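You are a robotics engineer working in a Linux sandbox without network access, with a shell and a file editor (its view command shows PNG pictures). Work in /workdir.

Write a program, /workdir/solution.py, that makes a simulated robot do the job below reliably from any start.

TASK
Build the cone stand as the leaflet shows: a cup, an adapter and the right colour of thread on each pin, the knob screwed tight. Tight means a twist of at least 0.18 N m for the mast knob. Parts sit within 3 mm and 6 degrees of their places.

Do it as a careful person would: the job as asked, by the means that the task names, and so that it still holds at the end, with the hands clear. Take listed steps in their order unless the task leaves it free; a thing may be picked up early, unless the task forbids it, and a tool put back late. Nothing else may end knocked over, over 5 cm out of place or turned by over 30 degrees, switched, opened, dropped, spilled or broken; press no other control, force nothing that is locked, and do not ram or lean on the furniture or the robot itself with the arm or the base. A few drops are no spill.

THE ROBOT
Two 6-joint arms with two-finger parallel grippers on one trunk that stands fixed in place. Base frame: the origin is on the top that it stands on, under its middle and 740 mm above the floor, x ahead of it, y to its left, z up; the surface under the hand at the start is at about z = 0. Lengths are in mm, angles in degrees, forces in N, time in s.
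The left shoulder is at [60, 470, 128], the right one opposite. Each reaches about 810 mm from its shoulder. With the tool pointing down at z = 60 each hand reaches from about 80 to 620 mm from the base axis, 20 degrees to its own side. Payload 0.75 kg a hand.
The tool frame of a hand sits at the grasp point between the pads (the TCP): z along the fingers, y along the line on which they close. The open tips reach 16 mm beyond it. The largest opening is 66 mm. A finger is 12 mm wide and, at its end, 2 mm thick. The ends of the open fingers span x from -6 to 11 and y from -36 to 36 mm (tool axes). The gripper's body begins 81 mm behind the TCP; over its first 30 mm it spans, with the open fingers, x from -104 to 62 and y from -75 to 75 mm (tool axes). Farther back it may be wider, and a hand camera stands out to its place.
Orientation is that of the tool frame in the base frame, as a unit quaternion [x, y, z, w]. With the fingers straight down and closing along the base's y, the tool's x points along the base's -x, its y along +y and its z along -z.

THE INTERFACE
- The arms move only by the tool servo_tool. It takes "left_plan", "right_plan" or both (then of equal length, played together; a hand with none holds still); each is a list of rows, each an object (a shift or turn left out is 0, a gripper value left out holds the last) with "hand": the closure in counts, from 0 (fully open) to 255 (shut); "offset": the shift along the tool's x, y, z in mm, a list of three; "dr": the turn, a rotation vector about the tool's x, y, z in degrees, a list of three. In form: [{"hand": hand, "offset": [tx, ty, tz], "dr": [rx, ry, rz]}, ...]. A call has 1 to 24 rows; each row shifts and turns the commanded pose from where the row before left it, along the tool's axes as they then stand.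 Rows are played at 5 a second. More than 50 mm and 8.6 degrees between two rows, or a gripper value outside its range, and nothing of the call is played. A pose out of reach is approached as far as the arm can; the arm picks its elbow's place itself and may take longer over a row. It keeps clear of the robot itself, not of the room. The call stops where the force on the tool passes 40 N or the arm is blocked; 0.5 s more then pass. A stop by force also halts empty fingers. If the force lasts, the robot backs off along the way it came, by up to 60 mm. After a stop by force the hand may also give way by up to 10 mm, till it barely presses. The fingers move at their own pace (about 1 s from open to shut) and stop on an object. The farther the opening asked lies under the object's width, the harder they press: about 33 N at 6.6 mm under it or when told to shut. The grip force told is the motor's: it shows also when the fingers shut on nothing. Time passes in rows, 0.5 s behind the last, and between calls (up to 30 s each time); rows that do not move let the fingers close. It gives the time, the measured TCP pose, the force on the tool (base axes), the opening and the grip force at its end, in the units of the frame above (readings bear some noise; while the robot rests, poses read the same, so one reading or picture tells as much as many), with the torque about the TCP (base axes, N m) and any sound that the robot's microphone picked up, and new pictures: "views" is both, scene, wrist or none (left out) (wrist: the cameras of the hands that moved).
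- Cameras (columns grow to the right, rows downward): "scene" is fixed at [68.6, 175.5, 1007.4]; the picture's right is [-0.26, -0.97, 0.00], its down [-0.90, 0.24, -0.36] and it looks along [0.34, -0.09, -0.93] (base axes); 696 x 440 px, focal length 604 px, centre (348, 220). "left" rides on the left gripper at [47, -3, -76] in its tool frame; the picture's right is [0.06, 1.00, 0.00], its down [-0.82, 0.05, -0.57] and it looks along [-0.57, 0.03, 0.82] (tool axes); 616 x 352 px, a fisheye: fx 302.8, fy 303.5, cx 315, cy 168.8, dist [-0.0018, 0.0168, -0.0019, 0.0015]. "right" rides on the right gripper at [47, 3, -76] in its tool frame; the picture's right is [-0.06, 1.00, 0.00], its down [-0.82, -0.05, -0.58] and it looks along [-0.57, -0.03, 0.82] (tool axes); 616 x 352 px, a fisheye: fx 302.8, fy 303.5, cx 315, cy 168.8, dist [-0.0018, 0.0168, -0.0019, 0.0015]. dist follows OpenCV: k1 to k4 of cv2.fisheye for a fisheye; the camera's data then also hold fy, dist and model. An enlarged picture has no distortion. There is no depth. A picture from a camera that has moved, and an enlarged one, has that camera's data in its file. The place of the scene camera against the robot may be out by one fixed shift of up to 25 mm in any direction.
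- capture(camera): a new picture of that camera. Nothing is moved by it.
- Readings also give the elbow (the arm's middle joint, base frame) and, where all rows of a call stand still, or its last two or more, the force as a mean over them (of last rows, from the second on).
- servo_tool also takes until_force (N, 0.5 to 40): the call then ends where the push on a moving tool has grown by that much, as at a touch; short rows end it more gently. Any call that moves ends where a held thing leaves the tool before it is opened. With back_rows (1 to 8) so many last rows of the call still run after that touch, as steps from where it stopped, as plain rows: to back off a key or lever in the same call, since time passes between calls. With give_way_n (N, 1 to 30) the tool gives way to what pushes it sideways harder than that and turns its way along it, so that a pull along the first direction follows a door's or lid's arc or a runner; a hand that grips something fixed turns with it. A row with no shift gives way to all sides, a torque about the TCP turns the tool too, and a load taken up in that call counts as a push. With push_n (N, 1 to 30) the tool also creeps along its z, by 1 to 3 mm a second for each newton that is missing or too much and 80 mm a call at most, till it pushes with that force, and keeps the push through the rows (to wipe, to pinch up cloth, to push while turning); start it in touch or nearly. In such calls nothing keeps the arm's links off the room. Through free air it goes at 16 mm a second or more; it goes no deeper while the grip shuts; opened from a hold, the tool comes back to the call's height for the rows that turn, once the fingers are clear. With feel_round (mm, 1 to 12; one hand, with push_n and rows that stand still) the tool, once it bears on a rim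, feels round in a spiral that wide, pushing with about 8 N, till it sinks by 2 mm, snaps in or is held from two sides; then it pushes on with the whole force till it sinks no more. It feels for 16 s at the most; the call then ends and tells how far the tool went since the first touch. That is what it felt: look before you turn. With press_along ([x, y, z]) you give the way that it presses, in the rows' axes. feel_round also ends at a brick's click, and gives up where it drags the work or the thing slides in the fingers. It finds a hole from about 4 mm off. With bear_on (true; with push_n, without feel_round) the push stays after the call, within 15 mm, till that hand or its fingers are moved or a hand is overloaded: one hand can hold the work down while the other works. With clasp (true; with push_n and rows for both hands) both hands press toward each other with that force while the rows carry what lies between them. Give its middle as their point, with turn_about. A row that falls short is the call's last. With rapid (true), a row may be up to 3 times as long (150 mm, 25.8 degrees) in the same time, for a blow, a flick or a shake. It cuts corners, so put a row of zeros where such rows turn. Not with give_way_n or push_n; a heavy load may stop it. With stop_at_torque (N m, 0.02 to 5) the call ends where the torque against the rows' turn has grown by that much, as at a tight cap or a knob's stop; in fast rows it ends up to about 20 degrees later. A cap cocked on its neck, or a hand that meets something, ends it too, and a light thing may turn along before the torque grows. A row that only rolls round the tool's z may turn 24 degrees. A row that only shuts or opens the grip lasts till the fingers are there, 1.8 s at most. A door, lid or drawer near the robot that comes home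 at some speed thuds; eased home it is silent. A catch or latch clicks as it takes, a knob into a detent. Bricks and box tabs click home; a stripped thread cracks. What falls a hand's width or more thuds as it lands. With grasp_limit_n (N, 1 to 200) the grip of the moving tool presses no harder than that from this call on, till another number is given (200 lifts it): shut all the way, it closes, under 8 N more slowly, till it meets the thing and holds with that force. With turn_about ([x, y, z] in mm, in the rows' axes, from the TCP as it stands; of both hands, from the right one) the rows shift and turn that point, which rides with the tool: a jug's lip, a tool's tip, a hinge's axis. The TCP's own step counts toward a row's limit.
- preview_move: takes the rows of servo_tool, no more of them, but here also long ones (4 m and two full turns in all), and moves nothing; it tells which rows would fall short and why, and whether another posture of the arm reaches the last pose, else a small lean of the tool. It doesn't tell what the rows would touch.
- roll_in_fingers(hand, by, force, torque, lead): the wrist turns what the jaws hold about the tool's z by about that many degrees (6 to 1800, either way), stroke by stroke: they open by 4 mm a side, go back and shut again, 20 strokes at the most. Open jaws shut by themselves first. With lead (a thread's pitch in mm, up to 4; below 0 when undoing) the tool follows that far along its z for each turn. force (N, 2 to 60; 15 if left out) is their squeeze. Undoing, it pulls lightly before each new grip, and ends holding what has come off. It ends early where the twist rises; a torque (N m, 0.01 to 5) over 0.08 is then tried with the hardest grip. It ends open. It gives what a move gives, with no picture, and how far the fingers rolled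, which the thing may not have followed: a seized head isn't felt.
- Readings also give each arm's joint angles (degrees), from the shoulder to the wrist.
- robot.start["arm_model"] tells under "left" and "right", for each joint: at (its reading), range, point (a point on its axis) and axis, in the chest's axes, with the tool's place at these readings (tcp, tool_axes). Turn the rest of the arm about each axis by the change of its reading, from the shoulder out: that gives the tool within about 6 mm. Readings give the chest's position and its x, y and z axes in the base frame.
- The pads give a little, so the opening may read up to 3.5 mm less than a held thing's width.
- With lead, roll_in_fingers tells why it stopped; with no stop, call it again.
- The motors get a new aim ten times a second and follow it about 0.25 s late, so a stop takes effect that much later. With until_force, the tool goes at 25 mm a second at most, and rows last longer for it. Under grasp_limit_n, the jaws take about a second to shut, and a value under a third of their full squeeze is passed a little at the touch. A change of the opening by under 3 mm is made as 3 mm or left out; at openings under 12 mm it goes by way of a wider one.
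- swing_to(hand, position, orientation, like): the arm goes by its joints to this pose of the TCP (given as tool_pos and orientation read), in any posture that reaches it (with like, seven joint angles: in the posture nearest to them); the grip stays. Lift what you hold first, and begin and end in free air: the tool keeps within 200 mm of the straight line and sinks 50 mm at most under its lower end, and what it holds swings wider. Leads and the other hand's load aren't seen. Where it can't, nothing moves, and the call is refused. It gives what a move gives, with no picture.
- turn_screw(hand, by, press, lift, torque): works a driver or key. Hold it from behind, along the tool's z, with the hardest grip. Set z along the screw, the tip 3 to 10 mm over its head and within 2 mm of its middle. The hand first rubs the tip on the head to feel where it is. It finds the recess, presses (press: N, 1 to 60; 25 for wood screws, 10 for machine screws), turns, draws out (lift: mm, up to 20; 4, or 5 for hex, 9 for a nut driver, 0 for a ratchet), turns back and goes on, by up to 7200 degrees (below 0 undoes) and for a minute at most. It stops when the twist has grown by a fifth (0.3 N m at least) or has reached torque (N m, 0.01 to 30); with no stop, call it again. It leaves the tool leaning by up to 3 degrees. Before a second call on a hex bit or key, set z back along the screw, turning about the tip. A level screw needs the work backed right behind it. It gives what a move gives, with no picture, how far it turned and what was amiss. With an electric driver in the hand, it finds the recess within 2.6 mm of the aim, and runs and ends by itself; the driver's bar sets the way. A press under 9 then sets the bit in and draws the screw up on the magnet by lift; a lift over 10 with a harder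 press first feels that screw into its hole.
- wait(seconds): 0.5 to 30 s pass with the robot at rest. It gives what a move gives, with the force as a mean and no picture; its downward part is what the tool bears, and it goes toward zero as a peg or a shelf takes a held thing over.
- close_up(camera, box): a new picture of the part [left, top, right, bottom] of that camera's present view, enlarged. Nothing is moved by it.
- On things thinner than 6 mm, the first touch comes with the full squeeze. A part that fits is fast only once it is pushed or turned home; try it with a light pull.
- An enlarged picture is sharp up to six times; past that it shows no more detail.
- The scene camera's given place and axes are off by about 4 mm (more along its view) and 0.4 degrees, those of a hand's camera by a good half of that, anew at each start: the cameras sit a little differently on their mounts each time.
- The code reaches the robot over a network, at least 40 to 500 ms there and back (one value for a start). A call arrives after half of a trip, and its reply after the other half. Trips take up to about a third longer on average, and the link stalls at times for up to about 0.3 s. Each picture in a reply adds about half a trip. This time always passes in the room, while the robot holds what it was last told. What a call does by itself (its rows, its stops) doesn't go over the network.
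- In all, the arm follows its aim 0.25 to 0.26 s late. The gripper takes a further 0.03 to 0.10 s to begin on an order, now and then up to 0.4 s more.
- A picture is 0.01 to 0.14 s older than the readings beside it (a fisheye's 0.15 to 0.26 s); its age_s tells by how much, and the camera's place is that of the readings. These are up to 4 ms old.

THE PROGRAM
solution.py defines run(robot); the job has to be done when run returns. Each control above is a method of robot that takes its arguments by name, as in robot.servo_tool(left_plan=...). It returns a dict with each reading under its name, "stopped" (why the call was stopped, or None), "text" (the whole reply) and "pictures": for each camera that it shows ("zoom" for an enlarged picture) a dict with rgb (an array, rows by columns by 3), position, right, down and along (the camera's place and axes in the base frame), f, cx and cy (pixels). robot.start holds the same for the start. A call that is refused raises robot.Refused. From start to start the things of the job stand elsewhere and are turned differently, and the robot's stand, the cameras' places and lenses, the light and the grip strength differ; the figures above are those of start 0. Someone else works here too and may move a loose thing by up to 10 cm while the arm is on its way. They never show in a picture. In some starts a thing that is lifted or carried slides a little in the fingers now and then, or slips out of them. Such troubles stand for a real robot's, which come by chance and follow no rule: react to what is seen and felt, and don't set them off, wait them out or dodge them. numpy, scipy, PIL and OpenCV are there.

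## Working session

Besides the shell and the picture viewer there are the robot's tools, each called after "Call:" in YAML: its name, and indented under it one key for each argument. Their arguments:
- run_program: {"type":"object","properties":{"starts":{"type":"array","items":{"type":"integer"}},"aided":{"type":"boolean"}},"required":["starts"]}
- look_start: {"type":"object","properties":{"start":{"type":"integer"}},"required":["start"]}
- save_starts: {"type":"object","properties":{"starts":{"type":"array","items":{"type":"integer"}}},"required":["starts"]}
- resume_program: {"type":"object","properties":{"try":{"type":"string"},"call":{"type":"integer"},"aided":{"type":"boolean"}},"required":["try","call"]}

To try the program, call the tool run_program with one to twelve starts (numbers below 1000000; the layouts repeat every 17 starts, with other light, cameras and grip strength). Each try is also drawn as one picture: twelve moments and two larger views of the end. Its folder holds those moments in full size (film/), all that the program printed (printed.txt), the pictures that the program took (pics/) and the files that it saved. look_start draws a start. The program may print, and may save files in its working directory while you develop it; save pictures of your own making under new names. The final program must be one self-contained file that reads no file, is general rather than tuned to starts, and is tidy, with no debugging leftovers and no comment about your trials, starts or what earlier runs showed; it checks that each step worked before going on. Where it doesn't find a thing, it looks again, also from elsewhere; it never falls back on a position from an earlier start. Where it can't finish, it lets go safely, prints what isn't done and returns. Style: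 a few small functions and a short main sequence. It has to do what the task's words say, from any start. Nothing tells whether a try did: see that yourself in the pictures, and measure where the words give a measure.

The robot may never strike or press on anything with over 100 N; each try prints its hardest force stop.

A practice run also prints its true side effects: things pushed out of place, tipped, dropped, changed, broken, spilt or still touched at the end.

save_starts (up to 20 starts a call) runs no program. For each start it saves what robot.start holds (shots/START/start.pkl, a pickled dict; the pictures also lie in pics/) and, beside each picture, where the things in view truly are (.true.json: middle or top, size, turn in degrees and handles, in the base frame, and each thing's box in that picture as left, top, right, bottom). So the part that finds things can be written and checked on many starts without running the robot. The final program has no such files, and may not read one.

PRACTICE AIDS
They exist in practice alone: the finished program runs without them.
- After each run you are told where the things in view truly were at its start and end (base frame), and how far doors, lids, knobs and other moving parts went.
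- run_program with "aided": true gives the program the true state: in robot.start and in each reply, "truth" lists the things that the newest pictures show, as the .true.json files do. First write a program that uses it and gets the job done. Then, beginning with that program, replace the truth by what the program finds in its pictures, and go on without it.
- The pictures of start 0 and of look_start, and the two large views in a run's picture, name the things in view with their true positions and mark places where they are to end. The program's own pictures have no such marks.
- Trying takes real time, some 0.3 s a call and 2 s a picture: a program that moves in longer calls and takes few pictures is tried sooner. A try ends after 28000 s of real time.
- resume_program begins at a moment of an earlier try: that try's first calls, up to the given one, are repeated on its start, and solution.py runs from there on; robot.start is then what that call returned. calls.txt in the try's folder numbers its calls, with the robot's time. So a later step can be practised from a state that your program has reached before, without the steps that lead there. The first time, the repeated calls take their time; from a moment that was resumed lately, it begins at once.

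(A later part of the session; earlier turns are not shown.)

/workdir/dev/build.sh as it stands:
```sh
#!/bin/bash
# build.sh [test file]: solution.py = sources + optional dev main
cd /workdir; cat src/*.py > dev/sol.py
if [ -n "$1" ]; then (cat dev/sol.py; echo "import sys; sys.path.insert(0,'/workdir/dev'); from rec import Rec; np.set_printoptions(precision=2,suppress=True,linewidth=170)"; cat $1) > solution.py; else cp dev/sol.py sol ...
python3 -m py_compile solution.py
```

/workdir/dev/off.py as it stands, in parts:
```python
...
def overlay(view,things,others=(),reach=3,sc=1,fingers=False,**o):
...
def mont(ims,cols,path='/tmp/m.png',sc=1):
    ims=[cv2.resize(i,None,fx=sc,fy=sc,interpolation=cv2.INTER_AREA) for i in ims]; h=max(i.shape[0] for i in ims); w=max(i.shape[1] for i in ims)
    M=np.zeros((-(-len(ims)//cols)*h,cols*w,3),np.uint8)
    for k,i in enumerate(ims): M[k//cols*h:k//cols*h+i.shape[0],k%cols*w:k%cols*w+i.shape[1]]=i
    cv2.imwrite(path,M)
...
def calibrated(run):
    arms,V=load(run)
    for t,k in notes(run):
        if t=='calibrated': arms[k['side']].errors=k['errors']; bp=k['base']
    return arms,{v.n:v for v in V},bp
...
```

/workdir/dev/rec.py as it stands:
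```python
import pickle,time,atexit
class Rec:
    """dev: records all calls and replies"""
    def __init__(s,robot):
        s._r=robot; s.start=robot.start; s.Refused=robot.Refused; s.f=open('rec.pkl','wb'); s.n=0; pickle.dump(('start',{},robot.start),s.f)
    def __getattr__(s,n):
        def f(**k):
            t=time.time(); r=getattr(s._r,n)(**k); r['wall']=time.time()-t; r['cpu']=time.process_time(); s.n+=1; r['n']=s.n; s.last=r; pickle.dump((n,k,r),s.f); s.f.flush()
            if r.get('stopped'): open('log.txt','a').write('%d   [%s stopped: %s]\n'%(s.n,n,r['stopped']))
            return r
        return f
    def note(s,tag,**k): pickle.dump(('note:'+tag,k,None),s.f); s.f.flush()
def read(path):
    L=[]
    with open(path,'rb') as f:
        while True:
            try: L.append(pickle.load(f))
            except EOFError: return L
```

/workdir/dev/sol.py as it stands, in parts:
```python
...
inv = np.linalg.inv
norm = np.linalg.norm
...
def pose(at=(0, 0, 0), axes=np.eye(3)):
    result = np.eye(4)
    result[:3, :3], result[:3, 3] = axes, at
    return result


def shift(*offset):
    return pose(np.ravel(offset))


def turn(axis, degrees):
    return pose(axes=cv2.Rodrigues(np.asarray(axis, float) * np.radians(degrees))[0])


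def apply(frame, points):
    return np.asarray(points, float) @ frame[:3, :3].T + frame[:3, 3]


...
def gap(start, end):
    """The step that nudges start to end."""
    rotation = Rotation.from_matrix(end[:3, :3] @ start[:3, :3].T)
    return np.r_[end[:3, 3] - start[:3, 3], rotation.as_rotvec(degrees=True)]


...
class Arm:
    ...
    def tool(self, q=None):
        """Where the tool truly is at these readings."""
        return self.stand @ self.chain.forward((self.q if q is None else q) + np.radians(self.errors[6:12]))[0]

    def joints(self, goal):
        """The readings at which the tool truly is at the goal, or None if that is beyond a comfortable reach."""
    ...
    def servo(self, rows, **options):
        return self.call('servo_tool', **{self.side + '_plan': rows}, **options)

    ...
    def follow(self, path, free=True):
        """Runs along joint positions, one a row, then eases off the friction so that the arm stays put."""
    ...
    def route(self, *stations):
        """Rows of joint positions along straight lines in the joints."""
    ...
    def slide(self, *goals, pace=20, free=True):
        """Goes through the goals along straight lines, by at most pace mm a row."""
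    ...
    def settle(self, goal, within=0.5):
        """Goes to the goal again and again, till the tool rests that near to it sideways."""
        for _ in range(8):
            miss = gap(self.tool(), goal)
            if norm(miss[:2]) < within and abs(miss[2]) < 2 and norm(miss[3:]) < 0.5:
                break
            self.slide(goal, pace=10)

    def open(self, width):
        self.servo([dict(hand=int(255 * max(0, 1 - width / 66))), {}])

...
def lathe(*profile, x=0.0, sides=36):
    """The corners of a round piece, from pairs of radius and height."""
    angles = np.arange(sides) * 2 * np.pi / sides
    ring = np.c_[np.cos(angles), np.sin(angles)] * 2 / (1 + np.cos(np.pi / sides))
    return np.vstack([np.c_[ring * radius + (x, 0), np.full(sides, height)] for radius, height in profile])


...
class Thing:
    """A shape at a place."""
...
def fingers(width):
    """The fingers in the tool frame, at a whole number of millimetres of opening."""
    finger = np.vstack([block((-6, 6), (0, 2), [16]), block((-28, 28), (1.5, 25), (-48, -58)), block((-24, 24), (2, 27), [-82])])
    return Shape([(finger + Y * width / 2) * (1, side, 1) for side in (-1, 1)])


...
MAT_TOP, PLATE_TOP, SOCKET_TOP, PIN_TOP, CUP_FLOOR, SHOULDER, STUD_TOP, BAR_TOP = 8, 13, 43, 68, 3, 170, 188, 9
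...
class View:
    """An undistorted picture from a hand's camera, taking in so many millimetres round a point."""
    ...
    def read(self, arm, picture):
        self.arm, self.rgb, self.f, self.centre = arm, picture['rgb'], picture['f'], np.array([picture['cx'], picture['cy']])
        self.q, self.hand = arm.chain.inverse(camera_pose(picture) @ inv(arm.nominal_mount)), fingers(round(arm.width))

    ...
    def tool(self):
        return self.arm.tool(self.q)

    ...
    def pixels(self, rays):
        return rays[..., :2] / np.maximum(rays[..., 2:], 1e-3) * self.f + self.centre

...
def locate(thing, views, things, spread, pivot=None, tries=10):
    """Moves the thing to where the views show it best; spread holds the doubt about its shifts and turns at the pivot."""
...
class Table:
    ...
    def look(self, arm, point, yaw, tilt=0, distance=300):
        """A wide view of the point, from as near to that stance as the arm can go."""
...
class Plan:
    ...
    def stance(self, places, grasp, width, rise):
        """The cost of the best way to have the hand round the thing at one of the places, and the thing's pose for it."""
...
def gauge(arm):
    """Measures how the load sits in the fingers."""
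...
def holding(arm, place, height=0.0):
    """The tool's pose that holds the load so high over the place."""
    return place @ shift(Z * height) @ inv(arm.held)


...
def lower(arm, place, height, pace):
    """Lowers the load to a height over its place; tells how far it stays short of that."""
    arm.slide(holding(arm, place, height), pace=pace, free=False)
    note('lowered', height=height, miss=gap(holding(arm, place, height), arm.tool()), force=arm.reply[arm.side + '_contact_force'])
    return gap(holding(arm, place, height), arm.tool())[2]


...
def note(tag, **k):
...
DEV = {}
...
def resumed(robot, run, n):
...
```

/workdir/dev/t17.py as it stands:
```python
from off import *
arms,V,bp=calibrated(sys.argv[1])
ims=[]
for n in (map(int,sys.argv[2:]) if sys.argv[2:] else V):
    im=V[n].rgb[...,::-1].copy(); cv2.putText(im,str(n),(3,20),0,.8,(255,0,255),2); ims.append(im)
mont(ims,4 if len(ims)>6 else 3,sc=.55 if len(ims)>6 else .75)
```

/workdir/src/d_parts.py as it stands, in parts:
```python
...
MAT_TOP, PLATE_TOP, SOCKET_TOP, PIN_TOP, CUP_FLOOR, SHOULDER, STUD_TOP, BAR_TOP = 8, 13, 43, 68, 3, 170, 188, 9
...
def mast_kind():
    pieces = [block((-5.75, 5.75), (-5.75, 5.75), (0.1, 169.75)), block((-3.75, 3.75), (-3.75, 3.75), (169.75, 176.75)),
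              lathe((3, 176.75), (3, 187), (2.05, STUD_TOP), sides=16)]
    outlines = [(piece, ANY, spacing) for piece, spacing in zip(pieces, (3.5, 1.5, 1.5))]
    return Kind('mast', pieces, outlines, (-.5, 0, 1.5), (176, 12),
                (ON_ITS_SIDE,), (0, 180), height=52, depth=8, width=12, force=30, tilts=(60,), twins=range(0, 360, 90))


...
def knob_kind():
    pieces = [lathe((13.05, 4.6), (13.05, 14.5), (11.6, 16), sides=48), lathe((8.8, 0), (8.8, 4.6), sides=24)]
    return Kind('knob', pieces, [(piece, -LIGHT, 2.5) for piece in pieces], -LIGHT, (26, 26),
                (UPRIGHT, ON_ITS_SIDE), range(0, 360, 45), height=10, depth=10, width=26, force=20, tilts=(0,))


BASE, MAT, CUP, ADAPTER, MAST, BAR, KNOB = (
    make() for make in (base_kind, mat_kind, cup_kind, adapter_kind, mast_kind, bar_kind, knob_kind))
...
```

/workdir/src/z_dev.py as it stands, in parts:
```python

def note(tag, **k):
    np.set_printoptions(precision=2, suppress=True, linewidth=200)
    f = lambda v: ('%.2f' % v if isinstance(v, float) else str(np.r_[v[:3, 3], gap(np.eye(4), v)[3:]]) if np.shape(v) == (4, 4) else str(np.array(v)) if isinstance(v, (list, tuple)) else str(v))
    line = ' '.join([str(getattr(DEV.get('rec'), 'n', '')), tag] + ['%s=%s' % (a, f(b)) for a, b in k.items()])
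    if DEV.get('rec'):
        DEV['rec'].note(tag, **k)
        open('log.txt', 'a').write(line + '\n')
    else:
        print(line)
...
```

Call:
resume_program:
  try: "014_start0"
  call: 474

```text
start 0: the program ran to its end; ended at 924 s after 19 calls; force stops 0; side effects: cs knob is still touched; picture: runs/016_start0/film.png
truly, at the start (base frame, mm): cone stand base middle [377.0, 150.0, 42.0], turned -90.0 degrees; spool cup middle [487.0, 355.0, 14.0], turned 90.0 degrees; cone adapter middle [322.0, 360.0, 26.0], turned 90.0 degrees; red embroidery cone middle [495.0, -225.0, 17.0], turned 168.0 degrees; spool cup middle [405.0, 355.0, 14.0], turned 90.0 degrees; cone adapter middle [254.0, 360.0, 26.0], turned 90.0 degrees; yellow embroidery cone middle [434.0, -40.0, 41.0], turned -78.0 degrees; spool cup middle [487.0, 435.0, 14.0], turned 90.0 degrees; cone adapter middle [322.0, 430.0, 26.0], turned 90.0 degrees; green embroidery cone middle [369.0, -119.0, 41.0], turned -89.0 degrees; spool cup middle [405.0, 435.0, 14.0], turned 90.0 degrees; cone adapter middle [254.0, 430.0, 26.0], turned 90.0 degrees; blue embroidery cone middle [367.0, -55.0, 41.0], turned 90.0 degrees; square mast middle [267.0, 146.0, 24.0], turned 127.0 degrees; thread guide bar middle [487.0, 150.0, 23.0], turned -90.0 degrees; mast knob middle [297.0, -79.0, 16.0], turned 25.0 degrees
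truly, at the end (base frame, mm): cone stand base middle [377.0, 150.0, 42.0], turned -90.0 degrees; spool cup middle [378.0, 202.0, 27.0], turned 1.0 degrees; cone adapter middle [378.0, 202.0, 42.0], turned 91.0 degrees; red embroidery cone middle [378.0, 263.0, 57.0], turned -86.0 degrees; spool cup middle [378.0, 264.0, 27.0], turned 9.0 degrees; yellow embroidery cone middle [379.0, 201.0, 57.0], turned -31.0 degrees; spool cup middle [378.0, 98.0, 27.0], turned -30.0 degrees; green embroidery cone middle [378.0, 97.0, 57.0], turned -61.0 degrees; spool cup middle [377.0, 37.0, 27.0], turned -45.0 degrees; blue embroidery cone middle [378.0, 35.0, 57.0], turned 86.0 degrees; square mast middle [377.0, 150.0, 115.0], turned 0.0 degrees; thread guide bar middle [377.0, 150.0, 196.0], turned -91.0 degrees; mast knob middle [376.0, 152.0, 230.0], turned -17.0 degrees; cone stand parts board middle [372.0, 150.0, 9.0], turned -90.0 degrees; cone stand leaflet middle [642.0, 150.0, 133.0], turned -90.0 degrees
```

```bash
cd /workdir; cat runs/016_start0/log.txt | cut -c1-230 | tail -n +3; cd dev; python3 t17.py 016_start0
```

```text
477 side yaw=105 cam=[ 453.29 -104.87  229.79] at=[ 0.37  0.5  13.81]
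481 side yaw=40 cam=[177.2  -17.69 229.5 ] at=[ 0.37  0.5  13.81]
483 lowered height=7 miss=[-0.3   0.58  5.74 -0.54 -0.62  0.2 ] force=[-0.9  0.5  4.1]
484 at at=[-0.4  -0.09 12.74]
488 side yaw=105 cam=[ 453.34 -105.27  231.76] at=[-0.4  -0.09 12.74]
```

View /tmp/m.png

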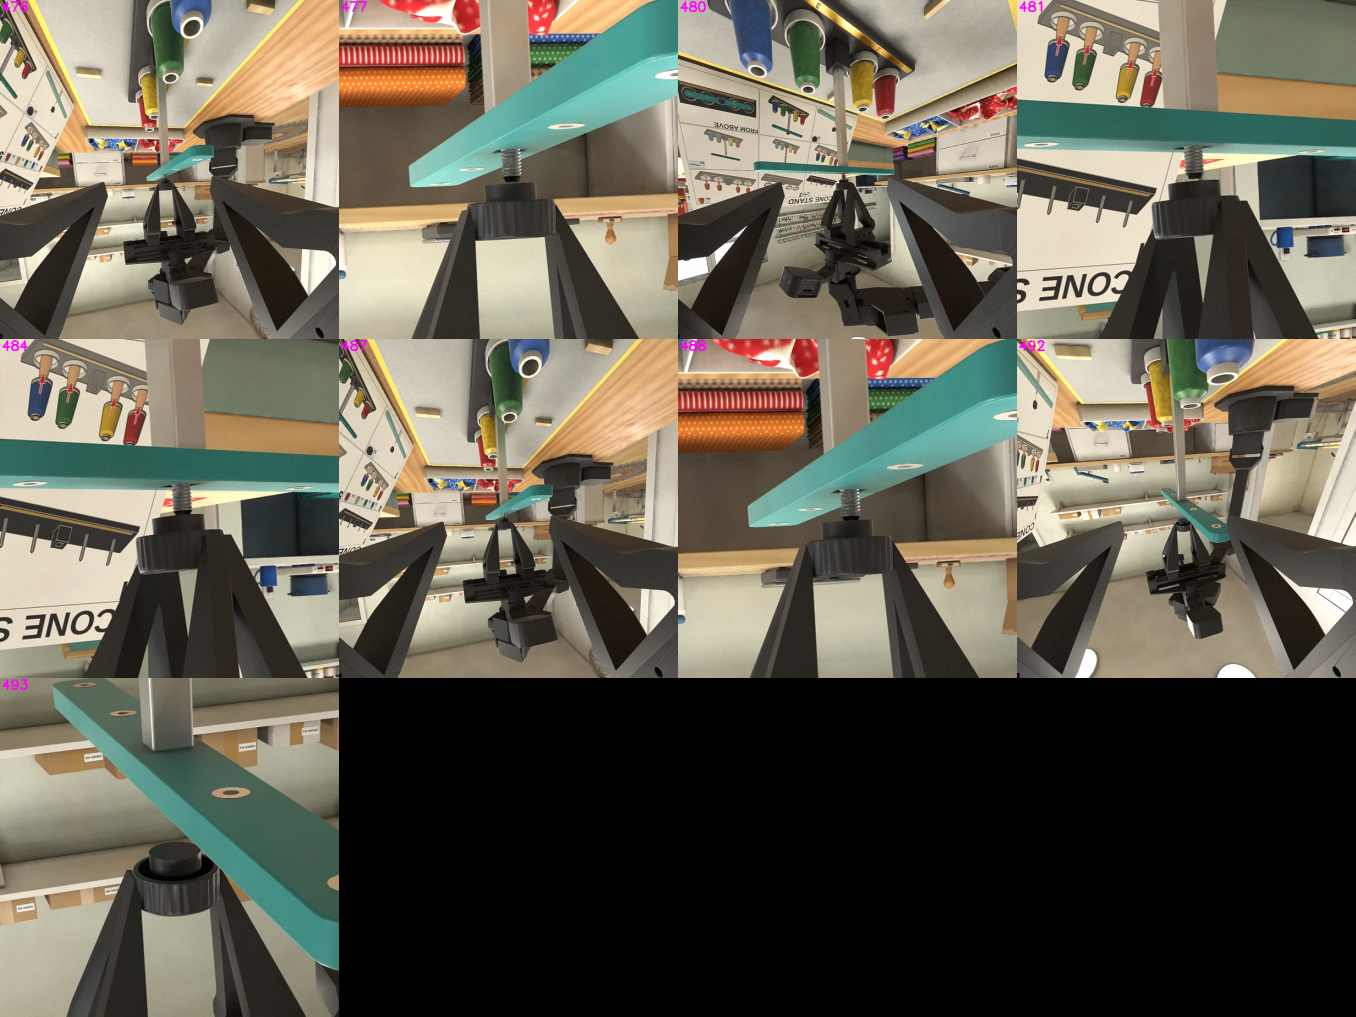

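```bash
cd /workdir/dev && cat > t18.py <<'E'
from off import *
arms,V,bp=calibrated('016_start0')
def crop(n,cx,cy,h=110,g=1.0):
    im=V[n].rgb[...,::-1]; s=im.shape[0]/339; cx,cy=int(cx*s),int(cy*s)
    c=im[cy-h:cy+h,cx-h:cx+h][::-1,::-1]; c=(255*(c/255.)**g).astype(np.uint8)
    return cv2.resize(c,None,fx=3,fy=3,interpolation=cv2.INTER_CUBIC)
mont([crop(493,176,195,g=.5),crop(477,172,190,g=.6),crop(484,178,185,g=.6),crop(488,172,185,g=.6)],2)
E
python3 t18.py
```

```text
(no output)
```

View /tmp/m.png

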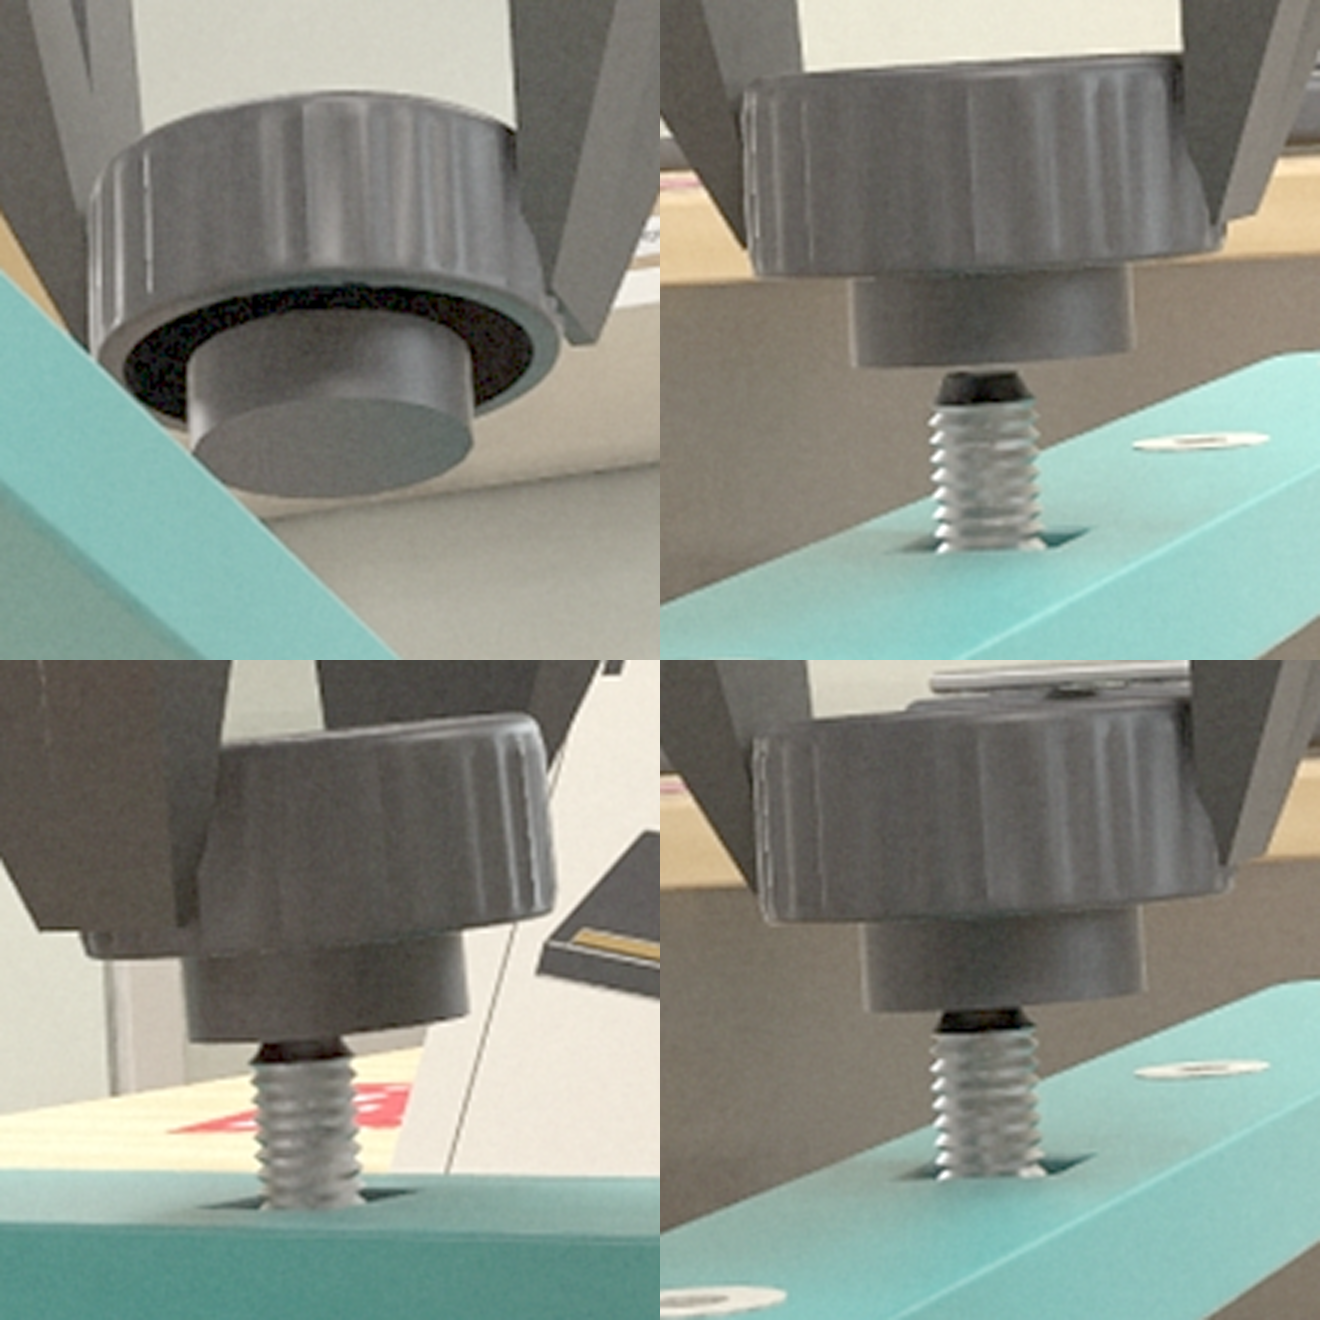

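```bash
cd /workdir && python3 - <<'E'
s=open('src/d_parts.py').read()
s=s.replace("lathe((13.05, 4.6), (13.05, 14.5), (11.6, 16), sides=48), lathe((8.8, 0), (8.8, 4.6), sides=24)","lathe((13.05, 5), (13.05, 15), (12.2, 16), sides=48), lathe((7.8, 0), (7.8, 5), sides=24)")
s=s.replace("lathe((3, 176.75), (3, 187), (2.05, STUD_TOP), sides=16)","lathe((2.9, 176.75), (2.9, 186.4), (2.05, STUD_TOP), sides=16)")
open('src/d_parts.py','w').write(s)
E
dev/build.sh; cd dev; cat > t18.py <<'E'
from off import *
arms,V,bp=calibrated('016_start0')
ims=[]
for ns in (477,481),(484,488):
    vs=[V[n] for n in ns]
    mast=Thing(MAST,bp@shift(0,0,13)); bar=Thing(BAR,bp@shift(0,0,183)); knob=Thing(KNOB,bp@shift(0,0,202))
    s=locate(mast,vs,[bar],(2,2,2,.3,.3,2),shift(apply(mast.pose,Z*180))); bar.pose=mast.pose@shift(0,0,170); knob.pose=mast.pose@shift(0,0,188.5)
    s2=locate(knob,vs,[bar,mast],(1.5,1.5,1.5,4,4,.01),shift(knob.pose[:3,3]))
    print(s,s2,apply(mast.pose,Z*188),gap(mast.pose@shift(0,0,188),knob.pose))
    ims+=[overlay(v,[mast,knob],[bar],sc=2)[300:950,300:950] for v in vs]
mont(ims,2)
E
python3 t18.py
```

```text
0.7888888888888889 0.6708860759493671 [383.04 157.72 209.25] [ 0.58  0.22  1.02 -1.84 -0.48  0.  ]
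0.7708333333333334 0.5769230769230769 [382.09 159.07 207.35] [ 1.76 -0.08  1.89 -1.82 -0.83  0.  ]
```

View /tmp/m.png

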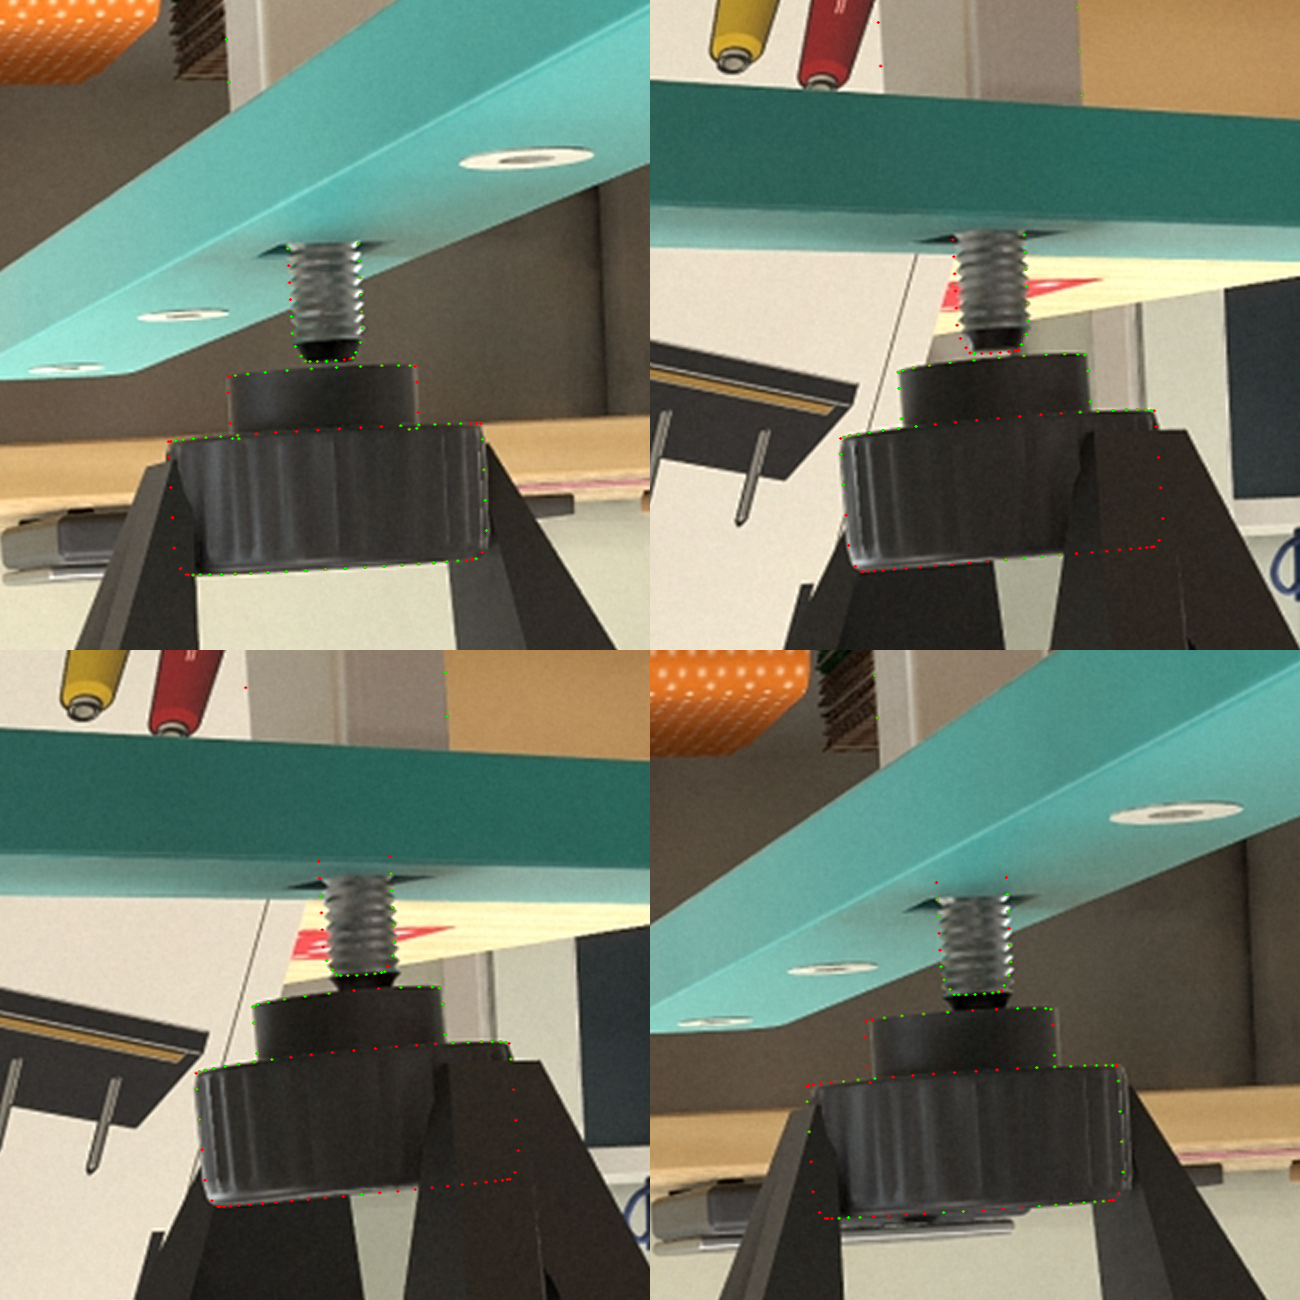

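```bash
cd /workdir && cat > dev/x6.py <<'E'
def run(robot):
    robot=DEV['rec']=Rec(robot); T=resumed(robot,'014_start0',474); mast,bar=T.fitted[-2:]
    arm=T.left; R=T.right; mouth=STUD_TOP-SHOULDER-BAR_TOP
    seat0=shift(0,0,SHOULDER+BAR_TOP)
    arm.slide(shift(10*Z)@arm.tool()); gauge(arm)
    J=lambda y: arm.joints(holding(arm,mast.pose@seat0@turn(Z,y),20))
    yaw=min(range(0,360,5),key=lambda y: abs(np.degrees(J(y)[5])-155) if J(y) is not None else 999)
    place=mast.pose@seat0@turn(Z,yaw)
    arm.follow(arm.route(arm.q,J(yaw))); gauge(arm); arm.settle(holding(arm,place,mouth+3))
    P=apply(place,Z*9); R.reply=arm.reply; stance=[105,40]
    T.working=R
    def goto(y):
        T.look(R,P,y,60,270)
    goto(105)
    def measure(update=True):
        vs=[View(R,P,20)]; stance.reverse(); goto(stance[0]); vs.append(View(R,P,20))
        m=Thing(MAST,mast.pose); b=Thing(BAR,bar.pose); hand=Thing(fingers(26),arm.tool())
        s=locate(m,vs,[b,Thing(KNOB,arm.tool()@arm.held)],(1.5,1.5,.7,.3,.3,2),shift(apply(m.pose,Z*180)))
        k=Thing(KNOB,m.pose@inv(mast.pose)@arm.tool()@arm.held); hand.pose=k.pose@inv(arm.held)
        s2=locate(k,vs,[b,m,hand],(1.5,1.5,1.5,3,3,.01),shift(k.pose[:3,3]))
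        off=gap(m.pose@shift(0,0,188),k.pose); note('measured',s=s,s2=s2,off=off[:3],axis=k.pose[:3,2]*57.3,stud=apply(m.pose,Z*188),mine=(arm.tool()@arm.held)[:3,3]-apply(mast.pose,Z*188))
        if update: arm.held=inv(arm.tool())@pose(apply(mast.pose,Z*188)+off[:3],k.pose[:3,:3])
        return off
    for attempt,deep in enumerate((1,3)):
        for i in range(3):
            off=measure()
            if norm(off[:2])<.3 and i: break
            arm.settle(holding(arm,place,mouth+1.5),.25)
        lower(arm,place,mouth-deep,1)
        measure(False)
        for k in range(3):
            r=arm.servo([dict(dr=[0,0,10],offset=[0,0,30/360])]*10+[{}])
            note('turned',at=(inv(place)@arm.tool()@arm.held)[:3,3],F=r['left_contact_force'],Tq=r['left_ft_torque'],heard=r.get('heard'),stop=r['stopped'],q=r['left_joint angles'][6])
            View(R,P,20)
        off=measure(False)
        arm.aim=None
        arm.slide(shift(6*Z)@arm.tool(),pace=3,free=False); View(R,P,20)
        if off[2]<-.4: break
        arm.follow(arm.route(arm.q,J(yaw))); arm.settle(holding(arm,place,mouth+3))
E
dev/build.sh dev/x6.py && echo ok
```

```text
ok
```

Call:
resume_program:
  try: "014_start0"
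  call: 474

```text
start 0: the program crashed; ended at 923 s after 15 calls; force stops 0; side effects: cs knob is still touched; picture: runs/017_start0/film.png
truly, at the start (base frame, mm): cone stand base middle [377.0, 150.0, 42.0], turned -90.0 degrees; spool cup middle [487.0, 355.0, 14.0], turned 90.0 degrees; cone adapter middle [322.0, 360.0, 26.0], turned 90.0 degrees; red embroidery cone middle [495.0, -225.0, 17.0], turned 168.0 degrees; spool cup middle [405.0, 355.0, 14.0], turned 90.0 degrees; cone adapter middle [254.0, 360.0, 26.0], turned 90.0 degrees; yellow embroidery cone middle [434.0, -40.0, 41.0], turned -78.0 degrees; spool cup middle [487.0, 435.0, 14.0], turned 90.0 degrees; cone adapter middle [322.0, 430.0, 26.0], turned 90.0 degrees; green embroidery cone middle [369.0, -119.0, 41.0], turned -89.0 degrees; spool cup middle [405.0, 435.0, 14.0], turned 90.0 degrees; cone adapter middle [254.0, 430.0, 26.0], turned 90.0 degrees; blue embroidery cone middle [367.0, -55.0, 41.0], turned 90.0 degrees; square mast middle [267.0, 146.0, 24.0], turned 127.0 degrees; thread guide bar middle [487.0, 150.0, 23.0], turned -90.0 degrees; mast knob middle [297.0, -79.0, 16.0], turned 25.0 degrees
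truly, at the end (base frame, mm): cone stand base middle [377.0, 150.0, 42.0], turned -90.0 degrees; spool cup middle [378.0, 202.0, 27.0], turned 1.0 degrees; cone adapter middle [378.0, 202.0, 42.0], turned 91.0 degrees; red embroidery cone middle [378.0, 263.0, 57.0], turned -86.0 degrees; spool cup middle [378.0, 264.0, 27.0], turned 9.0 degrees; yellow embroidery cone middle [379.0, 201.0, 57.0], turned -31.0 degrees; spool cup middle [378.0, 98.0, 27.0], turned -30.0 degrees; green embroidery cone middle [378.0, 97.0, 57.0], turned -61.0 degrees; spool cup middle [377.0, 37.0, 27.0], turned -45.0 degrees; blue embroidery cone middle [378.0, 35.0, 57.0], turned 86.0 degrees; square mast middle [377.0, 150.0, 115.0], turned 0.0 degrees; thread guide bar middle [377.0, 150.0, 196.0], turned -91.0 degrees; mast knob middle [377.0, 150.0, 220.0], turned -177.0 degrees; cone stand parts board middle [372.0, 150.0, 9.0], turned -90.0 degrees; cone stand leaflet middle [642.0, 150.0, 133.0], turned -90.0 degrees
Traceback (most recent call last):
  File "solution.py", line 1106, in run
    off=measure()
  File "solution.py", line 1101, in measure
    off=gap(m.pose@shift(0,0,188),k.pose); note('measured',s=s,s2=s2,off=off[:3],axis=k.pose[:3,2]*57.3,stud=apply(m.pose,Z*188),mine=(arm.tool()@arm.held)[:3,3]-apply(mast.pose,Z*188))
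                                           ~~~~^^^^^^^^^^^^^^^^^^^^^^^^^^^^^^^^^^^^^^^^^^^^^^^^^^^^^^^^^^^^^^^^^^^^^^^^^^^^^^^^^^^^^^^^^^^^^^^^^^^^^^^^^^^^^^^^^^^^^^^^^^^^^^^^^^^^^^^^^^
  File "solution.py", line 1043, in note
    DEV['rec'].note(tag, **k)
    ~~~~~~~~~~~~~~~^^^^^^^^^^
TypeError: Rec.note() got multiple values for argument 's'
```

```bash
cd /workdir && sed -i 's/def note(s,tag,\*\*k)/def note(s,tag,\/,**k)/' dev/rec.py && sed -i 's/^def note(tag, \*\*k)/def note(tag, \/, **k)/' src/z_dev.py && dev/build.sh dev/x6.py && echo ok
```

```text
ok
```

Call:
resume_program:
  try: "014_start0"
  call: 474

```text
start 0: the program ran to its end; ended at 974 s after 49 calls; force stops 0; side effects: cs knob is still touched; picture: runs/018_start0/film.png
truly, at the start (base frame, mm): cone stand base middle [377.0, 150.0, 42.0], turned -90.0 degrees; spool cup middle [487.0, 355.0, 14.0], turned 90.0 degrees; cone adapter middle [322.0, 360.0, 26.0], turned 90.0 degrees; red embroidery cone middle [495.0, -225.0, 17.0], turned 168.0 degrees; spool cup middle [405.0, 355.0, 14.0], turned 90.0 degrees; cone adapter middle [254.0, 360.0, 26.0], turned 90.0 degrees; yellow embroidery cone middle [434.0, -40.0, 41.0], turned -78.0 degrees; spool cup middle [487.0, 435.0, 14.0], turned 90.0 degrees; cone adapter middle [322.0, 430.0, 26.0], turned 90.0 degrees; green embroidery cone middle [369.0, -119.0, 41.0], turned -89.0 degrees; spool cup middle [405.0, 435.0, 14.0], turned 90.0 degrees; cone adapter middle [254.0, 430.0, 26.0], turned 90.0 degrees; blue embroidery cone middle [367.0, -55.0, 41.0], turned 90.0 degrees; square mast middle [267.0, 146.0, 24.0], turned 127.0 degrees; thread guide bar middle [487.0, 150.0, 23.0], turned -90.0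 degrees; mast knob middle [297.0, -79.0, 16.0], turned 25.0 degrees
truly, at the end (base frame, mm): cone stand base middle [377.0, 150.0, 42.0], turned -90.0 degrees; spool cup middle [378.0, 202.0, 27.0], turned 1.0 degrees; cone adapter middle [378.0, 202.0, 42.0], turned 91.0 degrees; red embroidery cone middle [378.0, 263.0, 57.0], turned -86.0 degrees; spool cup middle [378.0, 264.0, 27.0], turned 9.0 degrees; yellow embroidery cone middle [379.0, 201.0, 57.0], turned -31.0 degrees; spool cup middle [378.0, 98.0, 27.0], turned -30.0 degrees; green embroidery cone middle [379.0, 97.0, 57.0], turned -61.0 degrees; spool cup middle [377.0, 37.0, 27.0], turned -45.0 degrees; blue embroidery cone middle [378.0, 35.0, 57.0], turned 86.0 degrees; square mast middle [378.0, 150.0, 119.0], turned -2.0 degrees; thread guide bar middle [378.0, 149.0, 200.0], turned -90.0 degrees; mast knob middle [378.0, 149.0, 217.0], turned -114.0 degrees; cone stand parts board middle [372.0, 150.0, 9.0], turned -90.0 degrees; cone stand leaflet middle [642.0, 150.0, 133.0], turned -90.0 degrees
```

```bash
cd /workdir; cat runs/018_start0/log.txt | cut -c1-230 | tail -n +3 | grep -v "fit measure"; cd dev; cat > t19.py <<'E'
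from off import *
arms,V,bp=calibrated(sys.argv[1])
ims=[]
for n,v in V.items():
    if v.side=='right' and v.f>1000:
        p=v.pixels(apply(inv(v.camera),apply(bp,Z*203))).astype(int); im=v.rgb[p[1]-130:p[1]+130,p[0]-130:p[0]+130,::-1][::-1,::-1]
        im=(255*(im/255.)**.7).astype(np.uint8).copy(); cv2.putText(im,str(n),(3,20),0,.7,(255,0,255),2); ims.append(im)
mont(ims,5)
E
python3 t19.py 018_start0
```

```text
476   fit gauge knob score=0.75 tries=10 moved=[ 0.51  0.04  3.18 -0.2  -1.3   0.  ]
479   fit gauge knob score=0.78 tries=10 moved=[-0.14  0.05  0.1  -0.1  -0.53 -0.  ]
490 measured s=0.80 s2=0.67 off=[-0.32 -0.3   3.32] axis=[-0.09  1.65 57.28] stud=[382.73 157.49 209.17] mine=[-0.34  0.29  2.4 ]
503 measured s=0.69 s2=0.52 off=[-0.15 -0.1   2.6 ] axis=[ 0.08 -0.88 57.29] stud=[382.93 157.85 207.67] mine=[-0.03 -0.06  1.34]
504 lowered height=8 miss=[ 1.3  -0.82  1.46 -0.22 -0.24 -0.1 ] force=[ 0.5 -1.   0.2]
509 measured s=0.62 s2=0.63 off=[ 0.41 -0.03  0.14] axis=[-0.42  0.12 57.3 ] stud=[383.7  157.78 207.52] mine=[ 1.38 -0.9   0.46]
510 turned at=[0.12 0.3  8.22] F=[ 1.2 -0.3  1.9] Tq=[-0.02  0.12  0.06] heard=None stop=None q=59.40
512 turned at=[0.04 1.28 7.76] F=[ 2.3 -1.5  5.3] Tq=[0.13 0.25 0.06] heard=None stop=None q=-41.10
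514 turned at=[-0.82 -0.39  7.34] F=[ 1.7 -1.3  3.5] Tq=[0.06 0.16 0.04] heard=None stop=None q=-140.90
520 measured s=0.73 s2=0.58 off=[-0.03 -0.07 -2.33] axis=[-0.57  0.94 57.29] stud=[383.73 157.43 207.79] mine=[ 0.65 -0.64 -1.66]
```

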